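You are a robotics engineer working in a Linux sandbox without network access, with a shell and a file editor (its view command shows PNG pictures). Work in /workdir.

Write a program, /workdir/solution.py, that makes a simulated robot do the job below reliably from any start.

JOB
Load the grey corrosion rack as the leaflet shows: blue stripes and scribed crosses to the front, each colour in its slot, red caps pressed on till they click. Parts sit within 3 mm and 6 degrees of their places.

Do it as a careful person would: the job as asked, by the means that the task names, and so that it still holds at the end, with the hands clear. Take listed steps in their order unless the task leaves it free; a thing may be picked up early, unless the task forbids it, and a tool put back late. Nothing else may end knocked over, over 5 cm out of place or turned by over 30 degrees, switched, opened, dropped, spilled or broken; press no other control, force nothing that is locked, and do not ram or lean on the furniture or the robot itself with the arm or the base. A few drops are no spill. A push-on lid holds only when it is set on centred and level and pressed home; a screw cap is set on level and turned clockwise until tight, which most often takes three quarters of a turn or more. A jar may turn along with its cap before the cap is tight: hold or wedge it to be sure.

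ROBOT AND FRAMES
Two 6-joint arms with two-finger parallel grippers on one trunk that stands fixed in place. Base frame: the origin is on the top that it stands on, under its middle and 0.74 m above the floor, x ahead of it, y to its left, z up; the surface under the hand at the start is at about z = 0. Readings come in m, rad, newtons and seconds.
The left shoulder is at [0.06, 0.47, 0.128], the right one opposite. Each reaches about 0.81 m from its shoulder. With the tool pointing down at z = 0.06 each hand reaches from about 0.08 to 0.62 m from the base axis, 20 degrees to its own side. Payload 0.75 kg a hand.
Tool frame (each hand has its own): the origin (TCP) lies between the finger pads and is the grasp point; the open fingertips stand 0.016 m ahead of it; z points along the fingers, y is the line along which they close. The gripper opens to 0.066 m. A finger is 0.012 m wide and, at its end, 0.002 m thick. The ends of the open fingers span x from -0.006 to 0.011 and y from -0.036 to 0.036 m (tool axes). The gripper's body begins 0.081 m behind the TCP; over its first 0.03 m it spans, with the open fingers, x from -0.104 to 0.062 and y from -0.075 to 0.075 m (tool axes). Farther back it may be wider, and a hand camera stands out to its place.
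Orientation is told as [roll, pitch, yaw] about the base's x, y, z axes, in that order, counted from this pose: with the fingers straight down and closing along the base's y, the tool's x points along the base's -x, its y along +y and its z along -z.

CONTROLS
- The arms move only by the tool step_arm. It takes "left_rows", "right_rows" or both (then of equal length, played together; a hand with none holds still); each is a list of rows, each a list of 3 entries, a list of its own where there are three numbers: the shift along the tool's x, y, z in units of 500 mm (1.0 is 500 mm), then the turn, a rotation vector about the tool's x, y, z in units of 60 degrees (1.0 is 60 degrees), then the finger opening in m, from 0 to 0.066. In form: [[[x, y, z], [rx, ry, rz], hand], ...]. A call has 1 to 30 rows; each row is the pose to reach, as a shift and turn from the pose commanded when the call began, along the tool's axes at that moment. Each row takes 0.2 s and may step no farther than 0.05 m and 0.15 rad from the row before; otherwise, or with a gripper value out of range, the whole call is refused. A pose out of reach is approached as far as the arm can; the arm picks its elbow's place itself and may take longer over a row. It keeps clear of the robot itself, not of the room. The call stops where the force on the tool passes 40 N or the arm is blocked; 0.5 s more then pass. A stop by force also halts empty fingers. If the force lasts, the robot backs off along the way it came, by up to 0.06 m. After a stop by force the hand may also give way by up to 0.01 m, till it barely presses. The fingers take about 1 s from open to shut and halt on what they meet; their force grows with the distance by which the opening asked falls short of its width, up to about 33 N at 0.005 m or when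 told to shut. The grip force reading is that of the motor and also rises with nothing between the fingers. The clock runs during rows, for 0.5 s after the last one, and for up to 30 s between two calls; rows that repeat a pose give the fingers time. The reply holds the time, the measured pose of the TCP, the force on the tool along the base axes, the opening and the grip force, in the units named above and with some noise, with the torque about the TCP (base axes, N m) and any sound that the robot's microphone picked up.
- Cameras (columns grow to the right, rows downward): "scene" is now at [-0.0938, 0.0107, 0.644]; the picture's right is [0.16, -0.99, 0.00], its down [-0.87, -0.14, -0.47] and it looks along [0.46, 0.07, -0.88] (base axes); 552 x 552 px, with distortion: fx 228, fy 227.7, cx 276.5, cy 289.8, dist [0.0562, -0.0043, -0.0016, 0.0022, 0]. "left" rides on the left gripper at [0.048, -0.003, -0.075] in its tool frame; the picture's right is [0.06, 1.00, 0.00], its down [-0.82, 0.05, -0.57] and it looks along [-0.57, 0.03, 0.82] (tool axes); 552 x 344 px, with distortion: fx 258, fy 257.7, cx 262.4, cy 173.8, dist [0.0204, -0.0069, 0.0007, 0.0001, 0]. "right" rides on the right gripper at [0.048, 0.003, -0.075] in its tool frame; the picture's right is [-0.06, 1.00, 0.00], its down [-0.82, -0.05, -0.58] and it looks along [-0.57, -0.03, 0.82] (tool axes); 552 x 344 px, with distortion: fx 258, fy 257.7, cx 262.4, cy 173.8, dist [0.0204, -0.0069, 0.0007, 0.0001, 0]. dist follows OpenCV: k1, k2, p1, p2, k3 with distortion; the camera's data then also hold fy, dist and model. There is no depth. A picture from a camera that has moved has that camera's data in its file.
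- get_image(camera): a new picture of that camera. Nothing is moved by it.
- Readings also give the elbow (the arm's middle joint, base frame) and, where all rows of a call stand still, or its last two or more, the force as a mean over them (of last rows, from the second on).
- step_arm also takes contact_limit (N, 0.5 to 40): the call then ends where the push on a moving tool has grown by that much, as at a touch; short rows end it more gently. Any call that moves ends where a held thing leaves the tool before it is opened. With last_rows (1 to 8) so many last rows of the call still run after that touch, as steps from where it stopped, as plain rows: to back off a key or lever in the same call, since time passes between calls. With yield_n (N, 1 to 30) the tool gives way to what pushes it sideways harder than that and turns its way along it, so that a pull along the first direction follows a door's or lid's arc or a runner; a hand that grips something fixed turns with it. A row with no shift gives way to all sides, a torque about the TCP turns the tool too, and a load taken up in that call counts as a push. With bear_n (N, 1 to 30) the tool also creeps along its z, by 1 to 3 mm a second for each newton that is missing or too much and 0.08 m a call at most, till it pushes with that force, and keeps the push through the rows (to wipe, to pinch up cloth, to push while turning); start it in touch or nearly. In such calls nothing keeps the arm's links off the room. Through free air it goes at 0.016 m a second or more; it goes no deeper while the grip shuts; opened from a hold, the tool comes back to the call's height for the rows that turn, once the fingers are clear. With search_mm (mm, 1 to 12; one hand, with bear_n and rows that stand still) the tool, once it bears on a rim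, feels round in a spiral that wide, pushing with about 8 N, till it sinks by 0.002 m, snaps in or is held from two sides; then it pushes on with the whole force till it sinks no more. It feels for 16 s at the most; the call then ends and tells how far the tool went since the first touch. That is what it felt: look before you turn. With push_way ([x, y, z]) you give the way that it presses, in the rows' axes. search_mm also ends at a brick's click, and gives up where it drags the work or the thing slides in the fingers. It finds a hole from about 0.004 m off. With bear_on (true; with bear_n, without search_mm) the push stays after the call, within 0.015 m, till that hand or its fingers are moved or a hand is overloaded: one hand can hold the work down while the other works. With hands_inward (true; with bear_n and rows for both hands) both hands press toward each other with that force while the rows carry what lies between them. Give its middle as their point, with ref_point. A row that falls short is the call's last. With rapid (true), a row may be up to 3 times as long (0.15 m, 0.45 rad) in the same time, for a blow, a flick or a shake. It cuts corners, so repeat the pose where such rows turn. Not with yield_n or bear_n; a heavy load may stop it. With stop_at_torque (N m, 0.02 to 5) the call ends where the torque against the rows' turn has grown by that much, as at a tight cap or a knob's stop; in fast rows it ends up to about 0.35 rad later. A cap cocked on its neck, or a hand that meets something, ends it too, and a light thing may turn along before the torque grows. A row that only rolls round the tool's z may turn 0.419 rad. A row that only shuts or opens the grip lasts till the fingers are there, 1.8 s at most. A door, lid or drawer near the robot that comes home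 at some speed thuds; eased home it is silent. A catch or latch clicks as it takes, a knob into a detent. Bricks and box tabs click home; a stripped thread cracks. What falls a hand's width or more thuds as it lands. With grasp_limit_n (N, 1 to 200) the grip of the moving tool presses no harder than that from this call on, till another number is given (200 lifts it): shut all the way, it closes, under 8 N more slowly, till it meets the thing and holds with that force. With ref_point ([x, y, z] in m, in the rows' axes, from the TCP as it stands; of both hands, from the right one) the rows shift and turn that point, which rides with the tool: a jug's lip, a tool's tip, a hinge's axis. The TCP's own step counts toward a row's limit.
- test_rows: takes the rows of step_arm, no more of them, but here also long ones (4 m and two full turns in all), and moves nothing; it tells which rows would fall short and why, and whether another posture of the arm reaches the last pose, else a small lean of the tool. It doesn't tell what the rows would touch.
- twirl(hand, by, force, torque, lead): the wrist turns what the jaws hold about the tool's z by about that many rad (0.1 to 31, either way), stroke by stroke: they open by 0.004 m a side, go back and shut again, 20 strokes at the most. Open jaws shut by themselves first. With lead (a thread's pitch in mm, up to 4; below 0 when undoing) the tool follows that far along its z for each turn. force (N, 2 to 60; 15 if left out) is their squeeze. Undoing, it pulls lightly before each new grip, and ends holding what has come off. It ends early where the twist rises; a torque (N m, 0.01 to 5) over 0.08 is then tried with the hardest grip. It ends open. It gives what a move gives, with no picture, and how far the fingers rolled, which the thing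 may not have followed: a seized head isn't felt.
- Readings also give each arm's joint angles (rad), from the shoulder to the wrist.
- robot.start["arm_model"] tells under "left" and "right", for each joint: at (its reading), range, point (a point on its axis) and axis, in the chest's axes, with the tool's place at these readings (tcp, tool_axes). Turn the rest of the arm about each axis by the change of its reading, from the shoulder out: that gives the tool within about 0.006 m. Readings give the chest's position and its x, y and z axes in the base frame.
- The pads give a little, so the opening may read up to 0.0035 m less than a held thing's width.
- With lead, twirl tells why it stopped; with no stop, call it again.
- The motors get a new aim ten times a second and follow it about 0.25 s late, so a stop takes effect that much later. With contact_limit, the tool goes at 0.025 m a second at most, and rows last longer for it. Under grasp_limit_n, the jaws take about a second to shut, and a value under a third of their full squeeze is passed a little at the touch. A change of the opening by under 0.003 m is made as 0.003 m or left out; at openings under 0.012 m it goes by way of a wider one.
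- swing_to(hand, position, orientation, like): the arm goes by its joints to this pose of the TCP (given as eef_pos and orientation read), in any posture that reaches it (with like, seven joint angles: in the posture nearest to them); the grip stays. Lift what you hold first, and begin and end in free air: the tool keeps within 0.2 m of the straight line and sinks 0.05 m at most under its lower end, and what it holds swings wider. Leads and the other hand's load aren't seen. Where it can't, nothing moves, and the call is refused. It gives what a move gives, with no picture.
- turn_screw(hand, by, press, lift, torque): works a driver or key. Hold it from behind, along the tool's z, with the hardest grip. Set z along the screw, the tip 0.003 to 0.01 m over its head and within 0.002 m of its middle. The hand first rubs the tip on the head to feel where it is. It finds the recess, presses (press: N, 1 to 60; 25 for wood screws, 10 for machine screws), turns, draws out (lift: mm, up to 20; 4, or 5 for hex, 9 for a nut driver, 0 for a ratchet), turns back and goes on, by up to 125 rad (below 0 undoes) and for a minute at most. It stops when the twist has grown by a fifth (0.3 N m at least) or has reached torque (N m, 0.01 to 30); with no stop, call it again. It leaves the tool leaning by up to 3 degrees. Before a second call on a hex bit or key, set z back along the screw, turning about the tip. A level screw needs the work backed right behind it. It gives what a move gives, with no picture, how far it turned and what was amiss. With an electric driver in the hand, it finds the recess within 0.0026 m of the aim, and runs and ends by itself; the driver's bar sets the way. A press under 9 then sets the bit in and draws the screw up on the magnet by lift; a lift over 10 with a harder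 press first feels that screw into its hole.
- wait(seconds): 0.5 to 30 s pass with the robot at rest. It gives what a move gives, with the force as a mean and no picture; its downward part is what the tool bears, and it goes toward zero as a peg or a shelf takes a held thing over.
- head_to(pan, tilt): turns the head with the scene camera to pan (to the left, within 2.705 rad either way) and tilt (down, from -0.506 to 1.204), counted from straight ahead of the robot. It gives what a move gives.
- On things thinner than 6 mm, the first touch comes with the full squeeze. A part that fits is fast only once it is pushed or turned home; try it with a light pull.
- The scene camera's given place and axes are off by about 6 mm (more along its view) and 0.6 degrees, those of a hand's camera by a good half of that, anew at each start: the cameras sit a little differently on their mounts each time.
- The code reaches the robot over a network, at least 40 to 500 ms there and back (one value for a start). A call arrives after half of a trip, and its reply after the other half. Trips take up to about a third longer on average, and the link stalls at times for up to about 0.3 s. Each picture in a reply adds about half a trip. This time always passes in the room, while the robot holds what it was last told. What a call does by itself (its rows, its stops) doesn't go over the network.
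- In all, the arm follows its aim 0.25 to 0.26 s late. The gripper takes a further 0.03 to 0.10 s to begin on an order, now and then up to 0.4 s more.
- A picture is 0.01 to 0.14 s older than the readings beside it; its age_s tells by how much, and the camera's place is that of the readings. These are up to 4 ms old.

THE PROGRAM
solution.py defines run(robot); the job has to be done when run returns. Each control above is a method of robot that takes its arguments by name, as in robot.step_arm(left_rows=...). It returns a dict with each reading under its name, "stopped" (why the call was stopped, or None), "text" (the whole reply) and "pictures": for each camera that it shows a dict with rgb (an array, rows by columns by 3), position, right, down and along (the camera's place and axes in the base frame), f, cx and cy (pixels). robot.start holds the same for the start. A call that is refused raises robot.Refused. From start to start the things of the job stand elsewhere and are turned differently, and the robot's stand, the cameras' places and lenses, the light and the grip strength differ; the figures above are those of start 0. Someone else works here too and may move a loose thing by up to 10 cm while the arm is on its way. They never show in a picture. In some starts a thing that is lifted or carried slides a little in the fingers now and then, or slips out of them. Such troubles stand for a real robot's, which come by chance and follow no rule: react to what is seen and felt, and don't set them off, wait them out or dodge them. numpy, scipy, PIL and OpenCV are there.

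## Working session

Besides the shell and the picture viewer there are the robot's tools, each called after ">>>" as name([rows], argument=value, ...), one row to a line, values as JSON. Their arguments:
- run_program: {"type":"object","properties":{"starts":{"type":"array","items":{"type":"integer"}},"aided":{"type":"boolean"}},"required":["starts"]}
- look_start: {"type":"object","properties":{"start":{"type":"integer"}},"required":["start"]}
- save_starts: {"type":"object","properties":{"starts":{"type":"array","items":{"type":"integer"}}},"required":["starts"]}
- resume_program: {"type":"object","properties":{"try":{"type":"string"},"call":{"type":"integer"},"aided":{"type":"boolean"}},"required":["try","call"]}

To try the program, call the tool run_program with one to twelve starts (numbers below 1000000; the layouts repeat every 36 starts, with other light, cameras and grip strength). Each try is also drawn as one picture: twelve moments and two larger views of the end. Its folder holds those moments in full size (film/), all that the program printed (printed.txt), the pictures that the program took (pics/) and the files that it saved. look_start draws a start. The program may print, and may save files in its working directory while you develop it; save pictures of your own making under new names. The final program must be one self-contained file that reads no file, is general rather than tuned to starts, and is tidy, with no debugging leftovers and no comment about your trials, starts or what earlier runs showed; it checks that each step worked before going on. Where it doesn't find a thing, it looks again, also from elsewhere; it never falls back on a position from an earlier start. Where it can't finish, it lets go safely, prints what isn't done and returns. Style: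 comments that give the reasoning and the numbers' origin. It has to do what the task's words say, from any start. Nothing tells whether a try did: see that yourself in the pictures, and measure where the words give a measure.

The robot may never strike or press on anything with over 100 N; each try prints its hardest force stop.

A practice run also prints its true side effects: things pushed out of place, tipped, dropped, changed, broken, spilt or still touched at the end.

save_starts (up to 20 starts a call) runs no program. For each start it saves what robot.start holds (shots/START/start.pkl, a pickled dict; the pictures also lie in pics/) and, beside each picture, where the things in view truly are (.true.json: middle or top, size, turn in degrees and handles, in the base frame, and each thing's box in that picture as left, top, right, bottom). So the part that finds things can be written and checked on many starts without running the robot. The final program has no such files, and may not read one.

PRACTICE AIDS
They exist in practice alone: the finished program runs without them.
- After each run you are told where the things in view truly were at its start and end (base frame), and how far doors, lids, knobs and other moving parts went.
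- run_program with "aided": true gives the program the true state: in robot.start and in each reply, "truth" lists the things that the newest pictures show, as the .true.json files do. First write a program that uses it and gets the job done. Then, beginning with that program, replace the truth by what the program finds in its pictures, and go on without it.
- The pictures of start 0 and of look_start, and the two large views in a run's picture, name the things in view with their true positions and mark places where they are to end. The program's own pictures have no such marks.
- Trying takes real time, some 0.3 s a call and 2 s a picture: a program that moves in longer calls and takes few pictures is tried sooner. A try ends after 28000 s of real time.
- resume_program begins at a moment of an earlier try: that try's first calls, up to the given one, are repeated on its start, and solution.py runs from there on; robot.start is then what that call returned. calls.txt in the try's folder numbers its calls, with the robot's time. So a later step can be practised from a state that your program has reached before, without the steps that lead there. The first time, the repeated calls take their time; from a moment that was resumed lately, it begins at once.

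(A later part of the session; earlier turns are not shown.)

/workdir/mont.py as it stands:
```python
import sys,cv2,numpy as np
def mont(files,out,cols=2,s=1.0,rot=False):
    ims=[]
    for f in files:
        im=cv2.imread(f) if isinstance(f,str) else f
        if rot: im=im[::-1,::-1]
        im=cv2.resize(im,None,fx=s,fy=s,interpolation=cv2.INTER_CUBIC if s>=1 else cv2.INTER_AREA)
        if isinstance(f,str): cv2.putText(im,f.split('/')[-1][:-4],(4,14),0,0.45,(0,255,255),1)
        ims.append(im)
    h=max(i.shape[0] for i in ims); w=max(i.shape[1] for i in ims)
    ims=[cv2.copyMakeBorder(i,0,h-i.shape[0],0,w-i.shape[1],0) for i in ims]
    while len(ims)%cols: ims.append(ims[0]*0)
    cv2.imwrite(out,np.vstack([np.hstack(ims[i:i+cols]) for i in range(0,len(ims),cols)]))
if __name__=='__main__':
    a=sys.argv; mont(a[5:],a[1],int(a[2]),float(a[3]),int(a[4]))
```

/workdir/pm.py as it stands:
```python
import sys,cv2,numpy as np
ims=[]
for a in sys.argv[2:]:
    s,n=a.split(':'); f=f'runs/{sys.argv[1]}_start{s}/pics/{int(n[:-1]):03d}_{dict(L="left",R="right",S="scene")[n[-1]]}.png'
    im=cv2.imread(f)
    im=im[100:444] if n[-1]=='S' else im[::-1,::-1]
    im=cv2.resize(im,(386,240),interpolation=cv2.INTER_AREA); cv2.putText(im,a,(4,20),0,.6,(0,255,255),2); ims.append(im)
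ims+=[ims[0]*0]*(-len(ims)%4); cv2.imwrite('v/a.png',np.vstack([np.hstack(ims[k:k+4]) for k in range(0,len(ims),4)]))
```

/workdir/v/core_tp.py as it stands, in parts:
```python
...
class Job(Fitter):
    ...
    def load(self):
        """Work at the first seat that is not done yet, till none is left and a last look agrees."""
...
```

```bash
cd /workdir && cat runs/051_start1015/printed.txt; ls runs/051_start1015/pics | wc -l; ls runs/051_start1015/pics/*_scene.png | sed 's/.*\///' | tr '\n' ' '; echo; cat rp.py | head -40; cat mo.sh; cat tr.sh
```

```text
Trying again, as the cap lies otherwise than it seemed.
Trying again, as the cap does not go into its seat.
Trying again, as the cap does not go into its seat.
Trying again, as the cap does not go into its seat.
Trying again, as the cap does not go into its seat.
Trying again, as the cap does not go into its seat.
Trying again, as the cap has slid in the fingers.
Trying again, as the rod is not home in its seat.
Trying again, as no hand can bring a rod to its seat.
Trying again, as no hand can bring a rod to its seat.
Trying again, as the rod lies otherwise than it seemed.
Trying again, as the rod has slid in the fingers.
Trying again, as the bar does not go into its seat.
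Trying again, as the right arm was stopped: stopped in row 3 (right hand): the force on the tool passed its limit at 43 N (the readings are from after the stop); the commanded pose is now the measured one.
The rack is loaded.
926
000_scene.png 009_scene.png 085_scene.png 1638_scene.png 551_scene.png 895_scene.png 
"""Replay helpers: job,args,robot = start(run, call) replays from the last checkpoint at or before call till that call; pairs(run) gives the state at stereo pictures."""
from dev import *
from mont import mont
C=load_core('/workdir/core.py')
def state(run,call,until='stereo'):
    """job state on entering the stereo() whose second picture is `call` (replayed with the run's own code), with fresh views"""
    d=f'runs/{run}'; O=load_core(d+'/core_used.py')
    ck=max(int(f[-8:-4]) for f in glob.glob(d+'/ck*.pkl') if int(f[-8:-4])<call-1)
    r=Replay(d,ck); j,a=load(O,f'{d}/ck{ck:04d}.pkl',r); st=O.Job.stereo; O.print=lambda *a:None
    class Stop(BaseException): pass
    def stereo(s,*a):
        if r.n>=call-2: raise Stop(a)
        return st(s,*a)
    O.Job.stereo=stereo
    try: j.advance(*a)
    except Stop as e:
        b=io.BytesIO(); save(O,(j,e.args[0]),'/tmp/st.pkl',r); sys.modules['core']=C; j,a=load(C,'/tmp/st.pkl',r); return j,a,r
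def zoom(v,things,p,half=45,s=5,only=None,lab=''):
    im=draw(v,things,s,rot=False,only=only); u=(v.project(p)[0]*s).astype(int); h=half*s
    im=cv2.copyMakeBorder(im,h,h,h,h,0); u=u.clip(0,(v.width*s,v.height*s)); im=im[u[1]:u[1]+2*h,u[0]:u[0]+2*h][::-1,::-1].copy()
    cv2.putText(im,lab,(4,20),0,.7,(0,255,255),2); return im
def at_view(run,ck,call):
    """job from checkpoint ck with the arms as read at picture `call`, and that view"""
    ck=max(int(f[-8:-4]) for f in glob.glob(f'runs/{run}/ck*.pkl') if int(f[-8:-4])<=ck)
    r=Replay(f'runs/{run}',call-1); j,a=load(C,f'runs/{run}/ck{ck:04d}.pkl',r); sys.modules['core']=C
    rep=[e[2] for e in r.L[:call] if isinstance(e[2],dict) and 'left_eef_pos' in e[2]][-1]
    for arm in j.arms: arm.read(rep); vars(arm).setdefault('mount',None)
    cam=r.L[call][1]['camera']; return j,j.view(next((a for a in j.arms if a.hand==cam),None))
#!/bin/bash
python mo.py "$@" | sed -E 's/ +/ /g; s/\[ /[/; s/\. /  /g; s/ +/ /g; s/ x / /; s/ panel//' | cut -c1-120
#!/bin/bash
# tr.sh run from to [grep -v pattern]
awk -v a=$2 -v b=$3 '$1+0>=a && $1+0<=b && $1 ~ /^[0-9]+$/' runs/$1/trace.txt | grep -v "${4:-XXXX}" | sed -E 's/ +/ /g; s/ cpu [0-9.]+//; s/\[ /[/g' | cut -c1-${5:-170}
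```

```bash
cd /workdir && ls runs/051_start1015/pics/*.png | sed 's/.*\///; s/.png//; s/_left/L/; s/_right/R/; s/_scene/S/' | sort -n | tr '\n' ' '; echo; awk '$1%50==0' runs/051_start1015/calls.txt | tr '\n' ';'; sed -n 2648,2752p solution.py
```

```text
000L 000R 000S 009S 014L 019L 024L 029L 034L 039L 044L 051R 056R 061R 066R 071R 076R 081R 085S 089R 092R 096R 102R 111R 112L 120R 121L 127R 128L 134R 142R 143L 149R 150L 155R 156L 162R 168R 176R 177L 187R 188L 193R 194L 199R 200L 214R 223R 224L 233R 234L 240R 241L 247R 248L 255R 256L 262R 263L 273R 274L 281R 282L 289R 290L 296R 297L 304R 305L 313R 314L 323R 324L 331R 332L 338R 339L 347R 348L 355R 356L 362R 363L 372R 373L 380R 381L 388R 389L 394R 395L 400R 401L 409R 410L 419R 420L 428R 429L 436R 437L 444R 445L 450R 451L 457R 458L 470R 471L 482R 483L 489R 490L 495R 496L 504R 509R 520R 521L 524L 527L 530L 535R 536L 543R 544L 551S 555R 558R 561R 564R 567R 571R 574L 577L 580L 583R 586R 590R 593R 596R 599R 602L 605L 608L 612R 615L 618R 621R 624R 627R 630R 633R 636R 640R 643R 646R 649R 652R 655R 658L 661R 665R 668R 671R 674L 677R 680R 683R 686L 689L 693L 696R 699R 702R 705R 708L 711L 714L 717L 721R 724R 727R 730R 733L 736R 739R 742R 745R 748R 751R 755R 758R 761R 764R 767R 770L 773L 776L 779L 782L 786L 789L 792L 795L 798L 801L 804L 807L 810L 813R 816R 820R 823R 826L 829L 832L 835L 838R 841L 844L 847L 850L 854L 857L 860L 863L 866L 869L 872L 875L 878L 881R 884R 887R 890R 895S 898L 901L 904L 907L 910L 913L 916R 919R 922R 925L 928L 932L 935R 938R 941R 944R 949R 953R 960R 961L 965R 966L 972R 973L 978R 979L 985R 992R 993L 1002R 1003L 1008R 1009L 1012R 1013L 1028R 1036R 1037L 1043R 1044L 1050R 1051L 1056R 1064R 1065L 1070R 1071L 1076R 1077L 1082R 1089R 1090L 1095R 1096L 1101R 1102L 1105R 1111R 1118R 1119L 1124R 1125L 1130R 1131L 1134L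 1137L 1140L 1145L 1153L 1154R 1158L 1159R 1163L 1164R 1171L 1173R 1177L 1178R 1185L 1186R 1190L 1191R 1198L 1199R 1203L 1204R 1210L 1211R 1215L 1216R 1222L 1223R 1229L 1230R 1238L 1239R 1243L 1244R 1251L 1252R 1257L 1258R 1264L 1265R 1269L 1270R 1276L 1277R 1283L 1284R 1290R 1297R 1298L 1304R 1305L 1309R 1310L 1314R 1315L 1319R 1320L 1325R 1326L 1330R 1331L 1336R 1337L 1343R 1344L 1350L 1360L 1361R 1366L 1367R 1371L 1372R 1378R 1384R 1392R 1393L 1402R 1403L 1407R 1408L 1412R 1413L 1419R 1420L 1423L 1426L 1432L 1439L 1440R 1451L 1452R 1458L 1459R 1464L 1465R 1471R 1481R 1482L 1490R 1491L 1496R 1497L 1501R 1506R 1516R 1517L 1524R 1525L 1530R 1531L 1537L 1545L 1546R 1557L 1558R 1563L 1564R 1570R 1577R 1578L 1584R 1585L 1590R 1591L 1597L 1605L 1606R 1614L 1615R 1620L 1621R 1626R 1638S 1643R 1644L 1652R 1653L 1658R 1659L 1665L 1673L 1674R 1684L 1685R 1690L 1691R 1696L 1703L 1704R 1712L 1713R 1718L 1719R 1723L 1732L 1733R 1740L 1741R 1746L 1747R 1754L 1755R 
50 92.5 s step_arm;100 180.5 s step_arm;150 261.3 s step_arm;200 338.9 s step_arm;250 407.6 s get_image;300 475.4 s step_arm;350 542.6 s get_image;400 612.9 s step_arm;450 695.1 s step_arm;500 797.9 s step_arm;550 919.8 s wait;600 1039.5 s step_arm;650 1141.2 s get_image;700 1246.1 s wait;750 1353.2 s step_arm;800 1445.6 s get_image;850 1563.7 s step_arm;900 1662.8 s get_image;950 1726.9 s step_arm;1000 1812.3 s step_arm;1050 1884.7 s get_image;1100 1962.4 s step_arm;1150 2025.5 s step_arm;1200 2090.0 s get_image;1250 2165.8 s get_image;1300 2250.8 s get_image;1350 2327.7 s wait;1400 2415.2 s step_arm;1450 2499.5 s wait;1500 2577.2 s step_arm;1550 2657.5 s step_arm;1600 2743.5 s get_image;1650 2817.3 s step_arm;        """Measure a thing in its seat, starting from each of these poses relative to its home.
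        Returns the share of edges found, and whether it is askew."""
        home, results = thing.T, []
        turn = {BAR: (1, 0.5, 1), PANEL: (3, 4, 2)}.get(thing.kind, (4, 4, 0.01))
        for guess in guesses:
            thing.T = start = home @ guess
            share = fit(views, [thing], self.things, start @ at(z=thing.seat.home.depth), spread(2.5, turn))[0]
            if thing.kind in VIVID and max(coverage(view, thing, self.things) for view in views) < 0.25:
                share = 0.0
            T, thing.T = thing.T, home
            results.append((share - 0.08 * thing.off_home(T), thing.off_home(T)))
        return max(results)

    def verify(self, thing, views, released=STANDING):
        """See that a thing is home in its seat. In doubt, look again from other sides, and make
        out from all these pictures how it lies."""
        closer, seen = self.close_views(thing), []
        while views[0]:
            share, askew = self.sits(views, thing, [STANDING, released])
            if thing.kind is PANEL:
                askew |= np.nansum([crossed(view, thing, self.things) for view in views]) < 0
            if share > FOUND + 0.05 and not askew:
                return
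            views = [next(closer, None)]
            if views[0]:
                self.tie(views, thing.carrier)
                seen += views
        if seen and max(showing(view, thing, self.things) for view in seen) > 0.7:
            seat, thing.last_seen = thing.seat, thing.middle
            thing.haunts[seat] = thing.local
            if self.make_out(seen, thing, thing.middle) < FOUND - 0.1:
                thing.put(NOWHERE)
                self.drop(thing)
            if thing.seat is not seat or thing.askew:
                raise Trouble(f"the {thing} is not home in its seat")

    # ---- pressing a cap home -----------------------------------------------------------------

    def press(self, cap):
        """Push on the cap with the shut fingertips till it clicks. The hand slants along its own
        arm's plane, since the wrist gives way sideways far more than in that plane."""
        top = lambda: apply(cap.T, (0, 0, 21 * MM))
        options = []
        for arm, tilt in product(self.arms, range(0, 60, 5)):
            R = tool_pose(top(), heading(top() - shoulder(arm.hand)), tilt * DEG)[:3, :3]
            tip = np.array([PAD_MIDDLE_X + min(tilt, 5) * MM, 0, FINGERTIP_Z])
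            options += [(strain(q) + (tilt / 20) ** 2, arm, R, tip, q)
                        for q in arm.solutions(pose(R, top() + UP * 0.022 - R @ tip))]
        if not options:
            raise Trouble("no hand reaches the cap")
        _, arm, R, tip, q = min(options, key=lambda option: option[0])
        sights = top() + np.array(list(product((-0.012, 0.012), (-0.012, 0.012), (-0.02, 0))))
        self.watch(arm, sights, ladder(arm, q)[::-3] + [q], heading(R[:, 1]) + np.array([0, np.pi]))
        self.travel(arm, q)
        self.in_seat(self.stereo(arm, cap.seat)[0], cap.carrier)
        arm.fingers(0.0, grasp_limit_n=200)
        arm.settle(pose(R, top() + UP * 4 * MM - R @ tip), [tip], 1.0 * MM, 2.5 * MM)
        arm.line(pose(R, top() - UP * 2 * MM - R @ tip), 3 * MM, tip)
        # The springs of the joints give the force: their aims lead by torque over stiffness.
        touch, spot, arm.clicked = arm.q, apply(arm.T, tip), False
        J = jacobian(arm.hand, touch)
        J[:3] += np.cross(J[3:].T, R @ tip).T
        rest, drift, last = touch - arm.lag(touch)[0], np.zeros(6), arm.aim
        for force in (10, 16, 22, 26, 29, 32):
            aim = rest + J[:3].T @ (-force * UP) / STIFFNESS - drift
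            try:
                arm.send(list(np.linspace(last, aim, 4)[1:]))
            finally:
                cap.clicked = arm.clicked       # the click counts even if the push ends in a stop
            if cap.clicked:
                break
            astray = np.r_[(apply(arm.T, tip) - spot) * (1, 1, 0), vector_of(arm.T[:3, :3] @ R.T)]
            drift += np.linalg.lstsq(J, astray, rcond=None)[0]
            last = aim
        arm.send(list(np.linspace(arm.aim, rest, 4)[1:]))
        arm.line(shifted(arm.T, UP * 0.022), rest=False)
        cap.clicked = arm.clicked
        if not cap.clicked:
            raise Trouble("the cap did not click")

    # ---- shoving a part to where it can be taken ---------------------------------------------

    def shove(self, thing, arm, q, step):
        """Lower the shut fingertips beside the thing and sweep them along this step."""
        start = arm.true_pose(q)
        thing.shoved.append(step)
        self.park(self.other(arm))
        arm.fingers(0.0, grasp_limit_n=200)
        self.travel(arm, arm.solve(start @ at(z=-APPROACH), q))
        arm.line(start @ at(z=-0.02), step=0.02, rest=False)
        arm.settle(start, [(0, 0, FINGERTIP_Z)], 1.5 * MM, 1.5 * MM)
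        if lies_flat(thing):
            arm.wipe(step)      # it is too low to be pushed, so the fingertips drag it
        else:
            arm.line(shifted(start, step), 4 * MM)
        arm.line(shifted(arm.T, -6 * MM * unit(step)) @ at(z=-APPROACH), rest=False)
        thing.T, thing.doubt = shifted(thing.T, step - SHOVE_GAP * unit(step)), 1.5 * SCENE_DOUBT


# ----------------------------------------------------------------------------------------------
# The job
# ----------------------------------------------------------------------------------------------

# The leaflet's steps 7 and 8, from the left as the robot sees it.
ROWS = {"rear": ("yellow", "green", "black", "red"), "front": ("black", "red", "yellow", "green")}
```

```bash
cd /workdir && python pm.py 051 1015:223R 1015:224L 1015:241L 1015:263L 1015:290L 1015:314L 1015:348L 1015:401L 1015:445L 1015:458L 1015:471L 1015:483L 1015:490L 1015:496L 1015:521L 1015:536L 1015:544L 1015:551S 1015:895S 1015:961L
```

```text
(no output)
```

View /workdir/v/a.png

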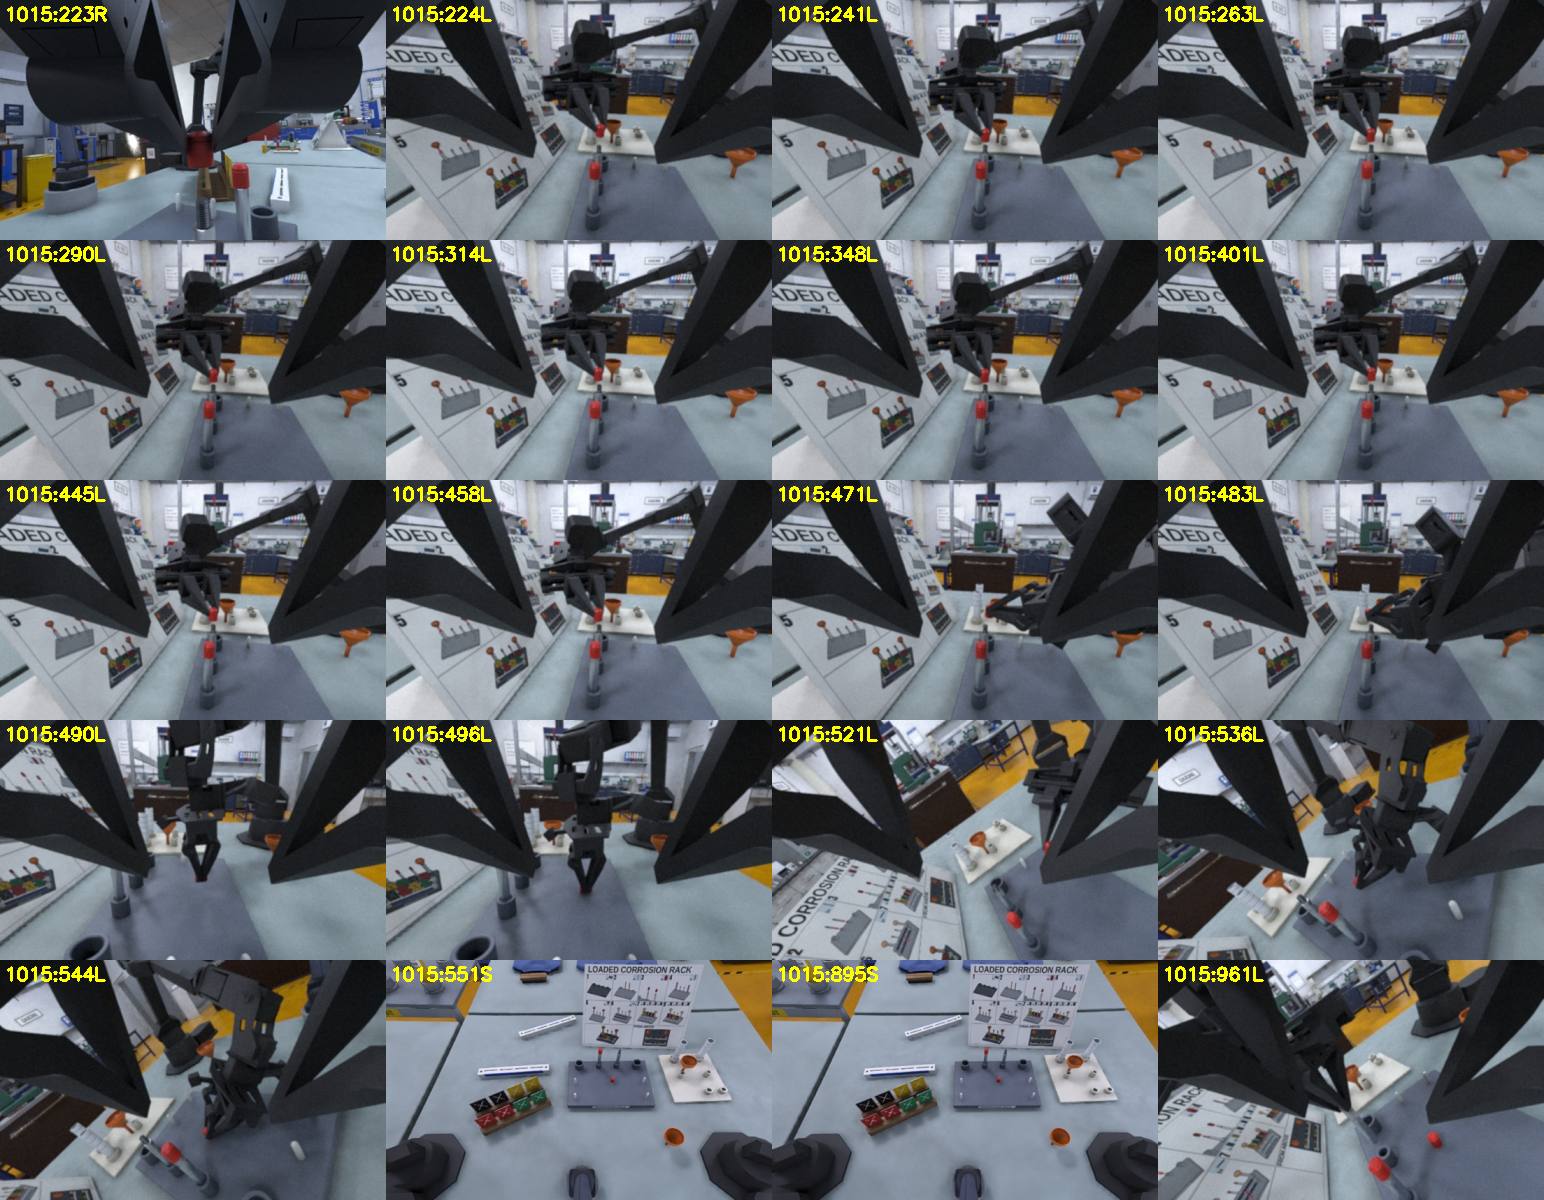

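```bash
cd /workdir && ls runs/051_start1014/pics/*.png | sed 's/.*\///; s/.png//; s/_left/L/; s/_right/R/; s/_scene/S/' | sort -n | tr '\n' ' '; echo; sed -n '1548,1580p' runs/051_start1015/calls.txt | tr '\n' ';'; echo; cat runs/051_start1015/pics/1626_right.json; cat res.py
```

```text
000L 000R 000S 008S 013L 018L 023L 028L 033L 038L 043L 052R 057R 062R 067R 072R 077R 082R 086S 090R 093R 097R 103R 112R 113L 123R 124L 129R 130L 136R 144R 145L 152R 153L 158R 159L 164R 172R 173L 181R 182L 187R 188L 194L 195R 210R 219R 220L 227R 228L 233R 234L 239R 240L 254S 259R 267R 268L 275R 276L 281R 282L 288R 297R 298L 306R 307L 312R 313L 320L 328L 329R 335L 336R 341L 342R 347R 355R 356L 363R 364L 369R 370L 374L 377L 380L 385L 396L 397R 402L 403R 409L 410R 417L 424L 425R 433L 434R 440L 441R 446L 453L 454R 465L 466R 476L 477R 483L 484R 488L 496L 497R 504L 505R 511L 512R 517L 526L 527R 535L 536R 542L 543R 547L 554L 555R 563L 564R 570L 571R 576L 584L 585R 595L 596R 602L 603R 607L 615L 616R 626L 627R 632L 633R 639L 646L 647R 656L 657R 662L 663R 667L 675L 676R 683L 684R 689L 690R 697L 698R 
1548 2650.7 s step_arm;1549 2652.2 s step_arm;1550 2657.5 s step_arm;1551 2658.6 s wait;1552 2658.8 s get_image;1553 2660.1 s step_arm;1554 2662.1 s step_arm;1555 2663.6 s step_arm;1556 2665.8 s step_arm;1557 2667.1 s step_arm;1558 2668.0 s swing_to;1559 2668.8 s swing_to;1560 2669.9 s step_arm;1561 2676.6 s step_arm;1562 2677.6 s step_arm;1563 2678.8 s wait;1564 2678.9 s get_image;1565 2685.7 s step_arm;1566 2687.2 s step_arm;1567 2692.5 s step_arm;1568 2693.6 s wait;1569 2693.7 s get_image;1570 2694.0 s get_image;1571 2696.7 s step_arm;1572 2698.1 s step_arm;1573 2700.3 s step_arm;1574 2702.4 s step_arm;1575 2704.6 s step_arm;1576 2706.5 s step_arm;1577 2707.6 s wait;1578 2707.7 s get_image;1579 2707.9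 s get_image;1580 2709.8 s step_arm;
{"position": [0.2815, 0.1323, 0.2081], "right": [0.9008, 0.4281, -0.0727], "down": [0.3913, -0.8728, -0.2917], "along": [-0.1883, 0.2343, -0.9537], "f": 258.0, "cx": 262.4, "cy": 173.8, "fy": 257.7, "dist": [0.0204, -0.0069, 0.0007, 0.0001, 0], "model": "radial", "age_s": 0.047}"""python res.py run call [run call ...]: writes a solution.py that resumes from those checkpoints (by start); python res.py : plain dev wrapper"""
import sys,glob,os
H="import sys; sys.path[:0]=['/workdir']\nimport dev\n"; F="def run(robot): dev.main(robot,script)\n"
if len(sys.argv)==1: s="def script(C,robot): C.run(robot)\n"
else:
    D={}
    for run,call in zip(sys.argv[1::2],sys.argv[2::2]):
        cks=sorted(int(f[-8:-4]) for f in glob.glob(f'runs/{run}/ck*.pkl')); n=max(c for c in cks if c<=int(call))
        base=int(open(f'runs/{run}/base.txt').read()) if os.path.exists(f'runs/{run}/base.txt') else 0
        print(run,'resume at call',n+base); D[int(run.split('start')[1])]=(f'/workdir/runs/{run}/ck{n:04d}.pkl',n+base)
    s=f"def script(C,robot): dev.resume(C,robot,*{D}[dev.start_no()])\n"
open('solution.py','w').write(H+s+F)
```

```bash
cd /workdir && python pm.py 051 1014:219R 1014:220L 1014:227R 1014:228L 1014:233R 1014:234L 1014:239R 1014:240L 1014:254S 1014:259R 1015:1614L 1015:1615R 1015:1620L 1015:1621R 1015:1626R 1015:1638S 1015:1643R 1015:1644L 1015:1652R 1015:1653L; sed -n '215,250p' runs/051_start1014/calls.txt | tr '\n' ';'; echo; python - <<'E'
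import json
for s,n in (('1014','239_right'),('1014','259_right'),('1015','1621_right'),('1015','1626_right'),('1015','1643_right')):
    print(s,n,json.load(open(f'runs/051_start{s}/pics/{n}.json'))['position'],json.load(open(f'runs/051_start{s}/pics/{n}.json'))['along'])
E
```

```text
215 350.8 s swing_to;216 354.7 s step_arm;217 359.9 s step_arm;218 361.0 s wait;219 361.1 s get_image;220 365.9 s step_arm;221 367.3 s step_arm;222 371.1 s step_arm;223 372.2 s wait;224 372.3 s get_image;225 373.6 s step_arm;226 375.5 s step_arm;227 377.3 s step_arm;228 379.7 s step_arm;229 384.9 s step_arm;230 386.1 s wait;231 386.1 s get_image;232 386.2 s get_image;233 389.1 s step_arm;234 390.4 s step_arm;235 391.8 s step_arm;236 394.6 s step_arm;237 397.0 s step_arm;238 398.0 s wait;239 398.1 s get_image;240 398.2 s get_image;241 399.8 s step_arm;242 401.0 s step_arm;243 403.1 s step_arm;244 404.2 s wait;245 404.3 s get_image;246 404.4 s get_image;247 408.6 s step_arm;248 409.6 s step_arm;249 413.7 s step_arm;250 414.7 s wait;
1014 239_right [0.3951, -0.0891, 0.224] [0.5144, 0.5397, -0.6664]
1014 259_right [0.3885, -0.1551, 0.1563] [0.4108, -0.8926, -0.1858]
1015 1621_right [0.2351, -0.1881, 0.2171] [0.5678, 0.7803, -0.2625]
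1015 1626_right [0.2815, 0.1323, 0.2081] [-0.1883, 0.2343, -0.9537]
1015 1643_right [0.3487, -0.2265, 0.2146] [-0.3212, 0.2966, -0.8994]
```

View /workdir/v/a.png

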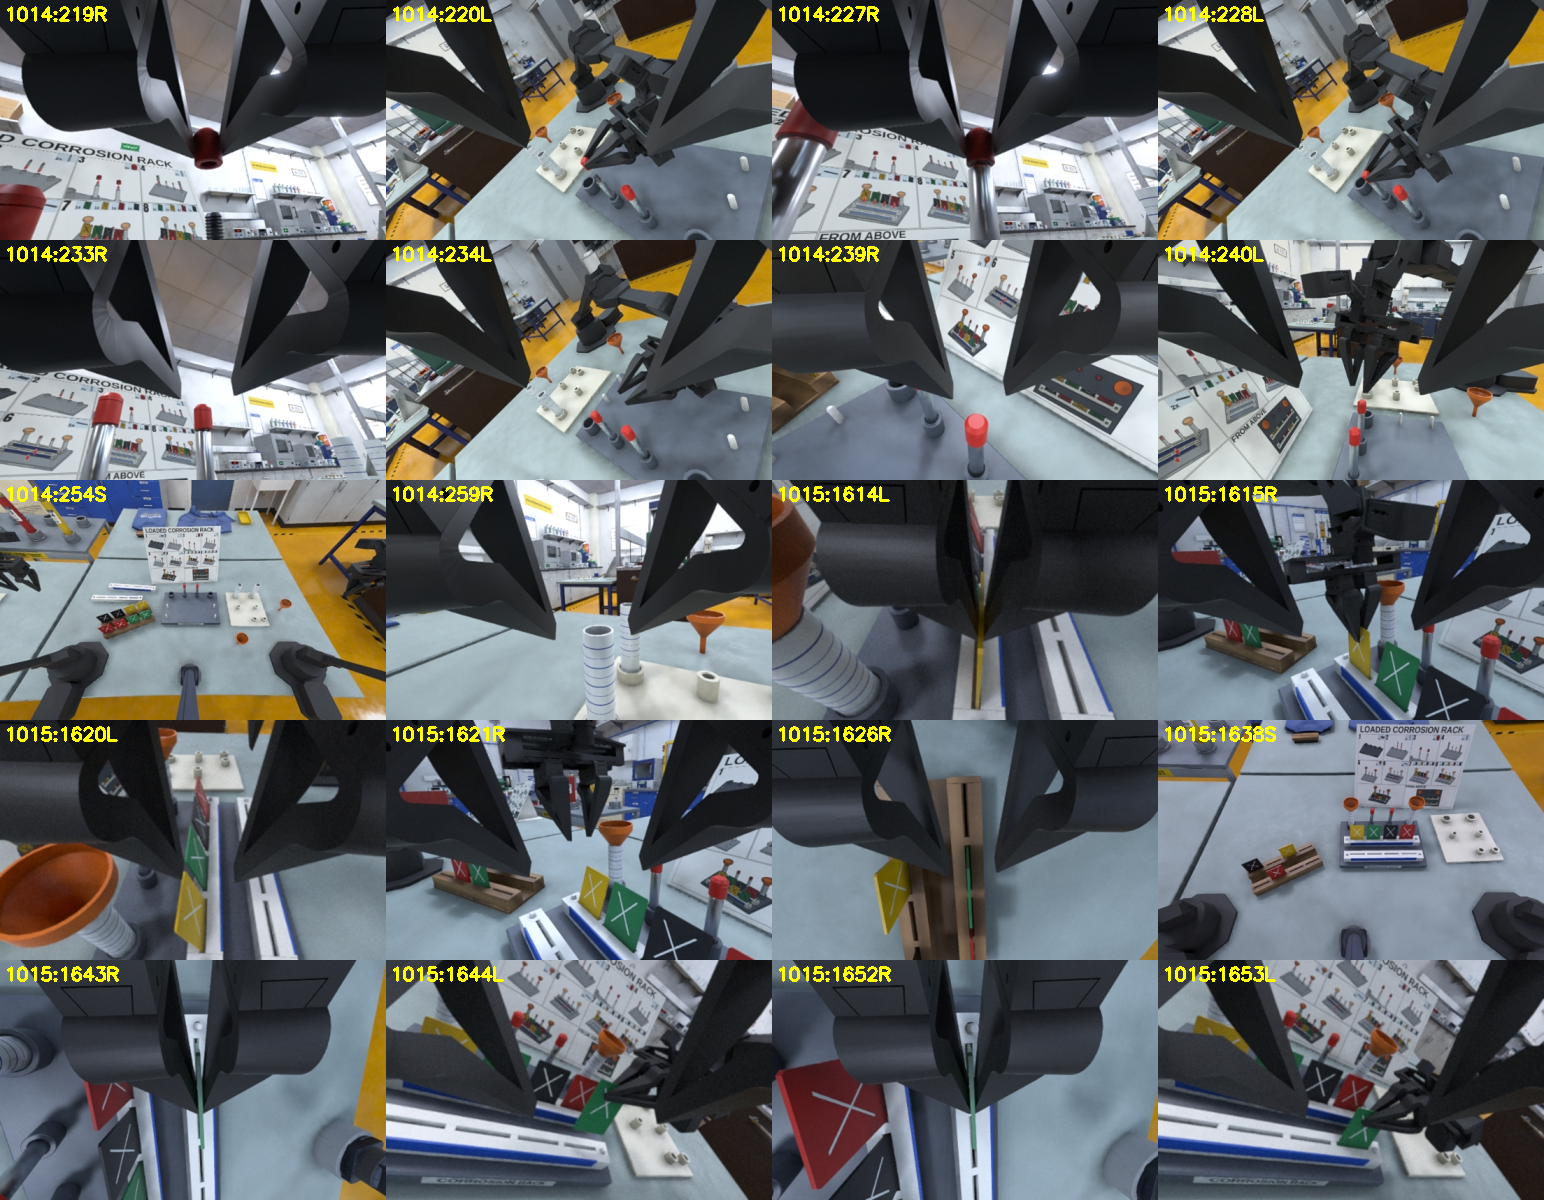

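```bash
cd /workdir && grep -n "def face" solution.py && sed -n "$(grep -n 'def face' solution.py | cut -d: -f1),+130p" solution.py; python - <<'E'
import json,numpy as np
for n in ('223_right','224_left','289_right','290_left','444_right','445_left','535_right','536_left'):
    j=json.load(open(f'runs/051_start1015/pics/{n}.json')); p=np.array(j['position']); d=np.array([0.43,-0.14,0.125])-p
    print(n,p,np.round(d/np.linalg.norm(d),2),round(np.linalg.norm(d),3))
E
```

```text
1857:    def face(self, arm, points, distances, elevation, ways=(), busy=(), stay=0.0, used=()):
    def face(self, arm, points, distances, elevation, ways=(), busy=(), stay=0.0, used=()):
        """Bring the hand's camera to where it sees the points, looking down at about that angle
        and towards one of these headings, and from none of the places `used` already. The other
        arm is going to be in the postures `busy`."""
        other = self.other(arm)
        middle, room = points.mean(0), self.room(arm, *ladder(other, other.q)[::-3], *busy)
        sight = Room([t for t in self.obstacles() if t.kind is not MOUNTS]
                     + [part for q in busy[-1:] or [None] for part in body(other, q)])
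        options = [(strain(q) + 0.3 * np.abs(q - arm.q).sum(), q, eye)
                   for q, eye in viewpoints(arm, middle, distances, range(-10, 50, 12), (0, 60, -60))]
        eye = apply(arm.T, CAMERA)
        aimed = angle(middle - eye, arm.T[:3, :3] @ SIGHT) < 0.25
        if stay and aimed and np.linalg.norm(middle - eye) < 1.2 * max(distances):
            options.append((-stay, arm.q, eye))
        ranked = []
        for cost, q, eye in options:
            cost += ((np.pi / 2 - angle(eye - middle, UP) - elevation * DEG) / 0.25) ** 2
            cost += 10 * np.linalg.norm(eye - middle)
            cost += 6 * min([1 - np.cos(heading(middle - eye) - way) for way in ways], default=0)
            cost += sum(8 * np.exp(-(angle(eye - middle, place - middle) / 0.3) ** 2) for place in used)
            ranked.append((cost, q, eye))
        best, limit, opening = None, np.inf, arm.gap if arm.held else WIDE_OPEN
        for cost, q, eye in sorted(ranked, key=lambda option: option[0]):
            if cost >= limit:
                break
            if room.spare(arm, q, opening, TRAVEL_ROOM + 5 * MM, arm.held) > TRAVEL_ROOM:
                cost += 10 * (sight.hidden(points, eye) | blind(apply(inv(arm.true_pose(q)), points))).mean()
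                best, limit = (q, cost) if cost < limit else (best, limit)
        if best is not None:
            self.travel(arm, best)
            if arm.gap < opening - 4 * MM:
                arm.fingers(opening)
        return best is not None

    # ---- pictures ----------------------------------------------------------------------------

    def view(self, arm=None):
        return self.views([arm])[0]

    def views(self, arms):
        """The joints creep on for a moment after a move, so the readings are taken anew."""
        reply = self.robot.wait(seconds=0.5)
        for arm in self.arms:
            arm.read(reply)
        return [self.picture(arm) for arm in arms]

    def picture(self, arm):
        """A picture from the arm's camera, or the scene camera, with the camera's true place."""
        name = arm.hand if arm else "scene"
        view = View(self.robot.get_image(camera=name)["pictures"][name])
        limbs = [part for other in self.arms if other is not arm for part in body(other)]
        if arm:
            # The place that comes with the picture is 1 to 2 mm off the TCP's reading in the base
            # frame, so only the camera's direction is taken from it, once.
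            if arm.mount is None:
                turn = forward(arm.hand, arm.q)[:3, :3].T @ view.T[:3, :3]
                arm.mount = pose(turn, CAMERA - (0, 3 * MM * SIDE[arm.hand], 0))
            view.T = arm.camera_pose(arm.q)
            view.mask_fingers(arm.T, arm.gap, 2)
            view.limbs = limbs
        else:
            view.T = nudged(view.T, self.scene_error)
            view.free = ~view.covered_by(limbs, 4)
        uv = np.mgrid[0:view.width:8, 0:view.height:8].reshape(2, -1).T
        x, y, _ = view.on_level(uv, 0).T
        bare = (view.sees(uv) & (0.1 < x) & (x < 0.7) & (np.abs(y) < 0.5)
                & ~view.lookup(view.covered_by(self.things + limbs, 6), uv))
        if bare.sum() > 60 or name not in self.table_colour:
            self.table_colour[name] = np.median(view.lookup(view.rgb, uv[bare] if bare.any() else uv), 0)
        view.set_colours(self.table_colour[name])
        return view

    def align(self, view, base, spread):
        """Correct the camera's place so that the base shows where it is known to be. Far from the
        rack the two arms can disagree by 10 mm, which is too much for the fit alone."""
        T, group = base.T, group_of(base, self.things)
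        settle = lambda: fit([view], group, self.things, view.T, spread, (2, 1.5, 1.5))[0]
        share, near = settle(), base.T
        if share < FOUND + 0.1 and len(view.edges_of(base, self.things)[0]) > 60:
            search(view, group, self.things, 15 * MM)
            if settle() < max(share + 0.15, FOUND):
                base.T = near
        view.T = T @ inv(base.T) @ view.T
        base.T = T

    def confirm(self, views, thing, reach):
        """Find a resting thing within reach of where it is thought to be, or leave it there.
        Returns whether it was found, or None if too little of it would show."""
        group, start = group_of(thing, self.things), thing.T
        shown = [sum(len(view.edges_of(t, self.things)[0]) for t in group) for view in views]
        view = views[np.argmax(shown)]
        if max(shown) < min(40, len(thing.shape.points) / 2):
            return None
        if reach > 3 * MM:
            swivel = np.clip(reach / thing.shape.radius, 0, 0.3)
            round_thing = thing.kind.turned and abs(start[2, 2]) > 0.9
            search(view, group, self.things, reach, [0] if round_thing else np.linspace(-swivel, swivel, 7))
        share = fit(views, group, self.things, at(*thing.middle), ON_LEVEL)[0]
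        # In full glare a black panel shows no colour at all.
        needs_colour = thing.kind in VIVID and not (thing.colour == "black" and share > CERTAIN)
        if share < FOUND or needs_colour and coverage(view, thing, self.things) < 0.25:
            thing.T = start
            return False
        thing.doubt = 0.005 * np.linalg.norm(thing.middle - view.eye)
        return True

    # ---- calibration -------------------------------------------------------------------------

    def calibration_postures(self, arm, count):
        """Views of the rack, each chosen to tell the most that the earlier ones have not told."""
        room, options = self.room(arm), []
        for q, _ in viewpoints(arm, self.rack.middle, (0.27, 0.33), (-20, 0, 20, 40), (0, 70, -70, 130, -130)):
            if room.spare(arm, q, WIDE_OPEN, 0.04) > 0.025:
                camera = lambda e: nudged(arm.true_pose(q, e) @ at(*CAMERA), e[12:18])
                rack = lambda e: camera(e * 0) @ inv(camera(e)) @ self.rack.T
                J = np.array([difference(self.rack.T, rack(e)) for e in np.diag(ERROR_SPREAD) * 1e-3]) * 1e3
                J /= spread(0.5, 0.15)
                options.append((q, J @ J.T))
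        known, chosen = np.eye(len(ERROR_SPREAD)), []
        while options and len(chosen) < count:
            q, gain = options.pop(np.argmax([np.linalg.slogdet(known + gain)[1] for _, gain in options]))
            known += gain
            chosen.append(q)
        return sorted(chosen, key=lambda q: q[5])

    def adjust(self, sightings, start):
        """The arms' errors and the rack's place that explain all sightings of the rack best
        (Gauss-Newton in units of the expected sizes; a sighting that is far out counts less)."""
        def unpack(x):
            return (start @ at(x[0] * 0.03, x[1] * 0.03, 0, x[2] * 0.05),
                    dict(zip(self.arms, x[3:].reshape(2, -1) * ERROR_SPREAD)))
223_right [ 0.4772 -0.2255  0.1594] [-0.46  0.83 -0.33] 0.104
224_left [0.4138 0.1466 0.2494] [ 0.05 -0.92 -0.4 ] 0.313
289_right [ 0.478  -0.2202  0.1394] [-0.51  0.85 -0.15] 0.095
290_left [0.414  0.1465 0.2484] [ 0.05 -0.92 -0.4 ] 0.312
444_right [ 0.4785 -0.2185  0.1351] [-0.52  0.85 -0.11] 0.093
445_left [0.4143 0.1466 0.2481] [ 0.05 -0.92 -0.39] 0.312
535_right [ 0.3319 -0.1014  0.1466] [ 0.91 -0.36 -0.2 ] 0.108
536_left [0.4631 0.1093 0.2407] [-0.12 -0.9  -0.42] 0.277
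```

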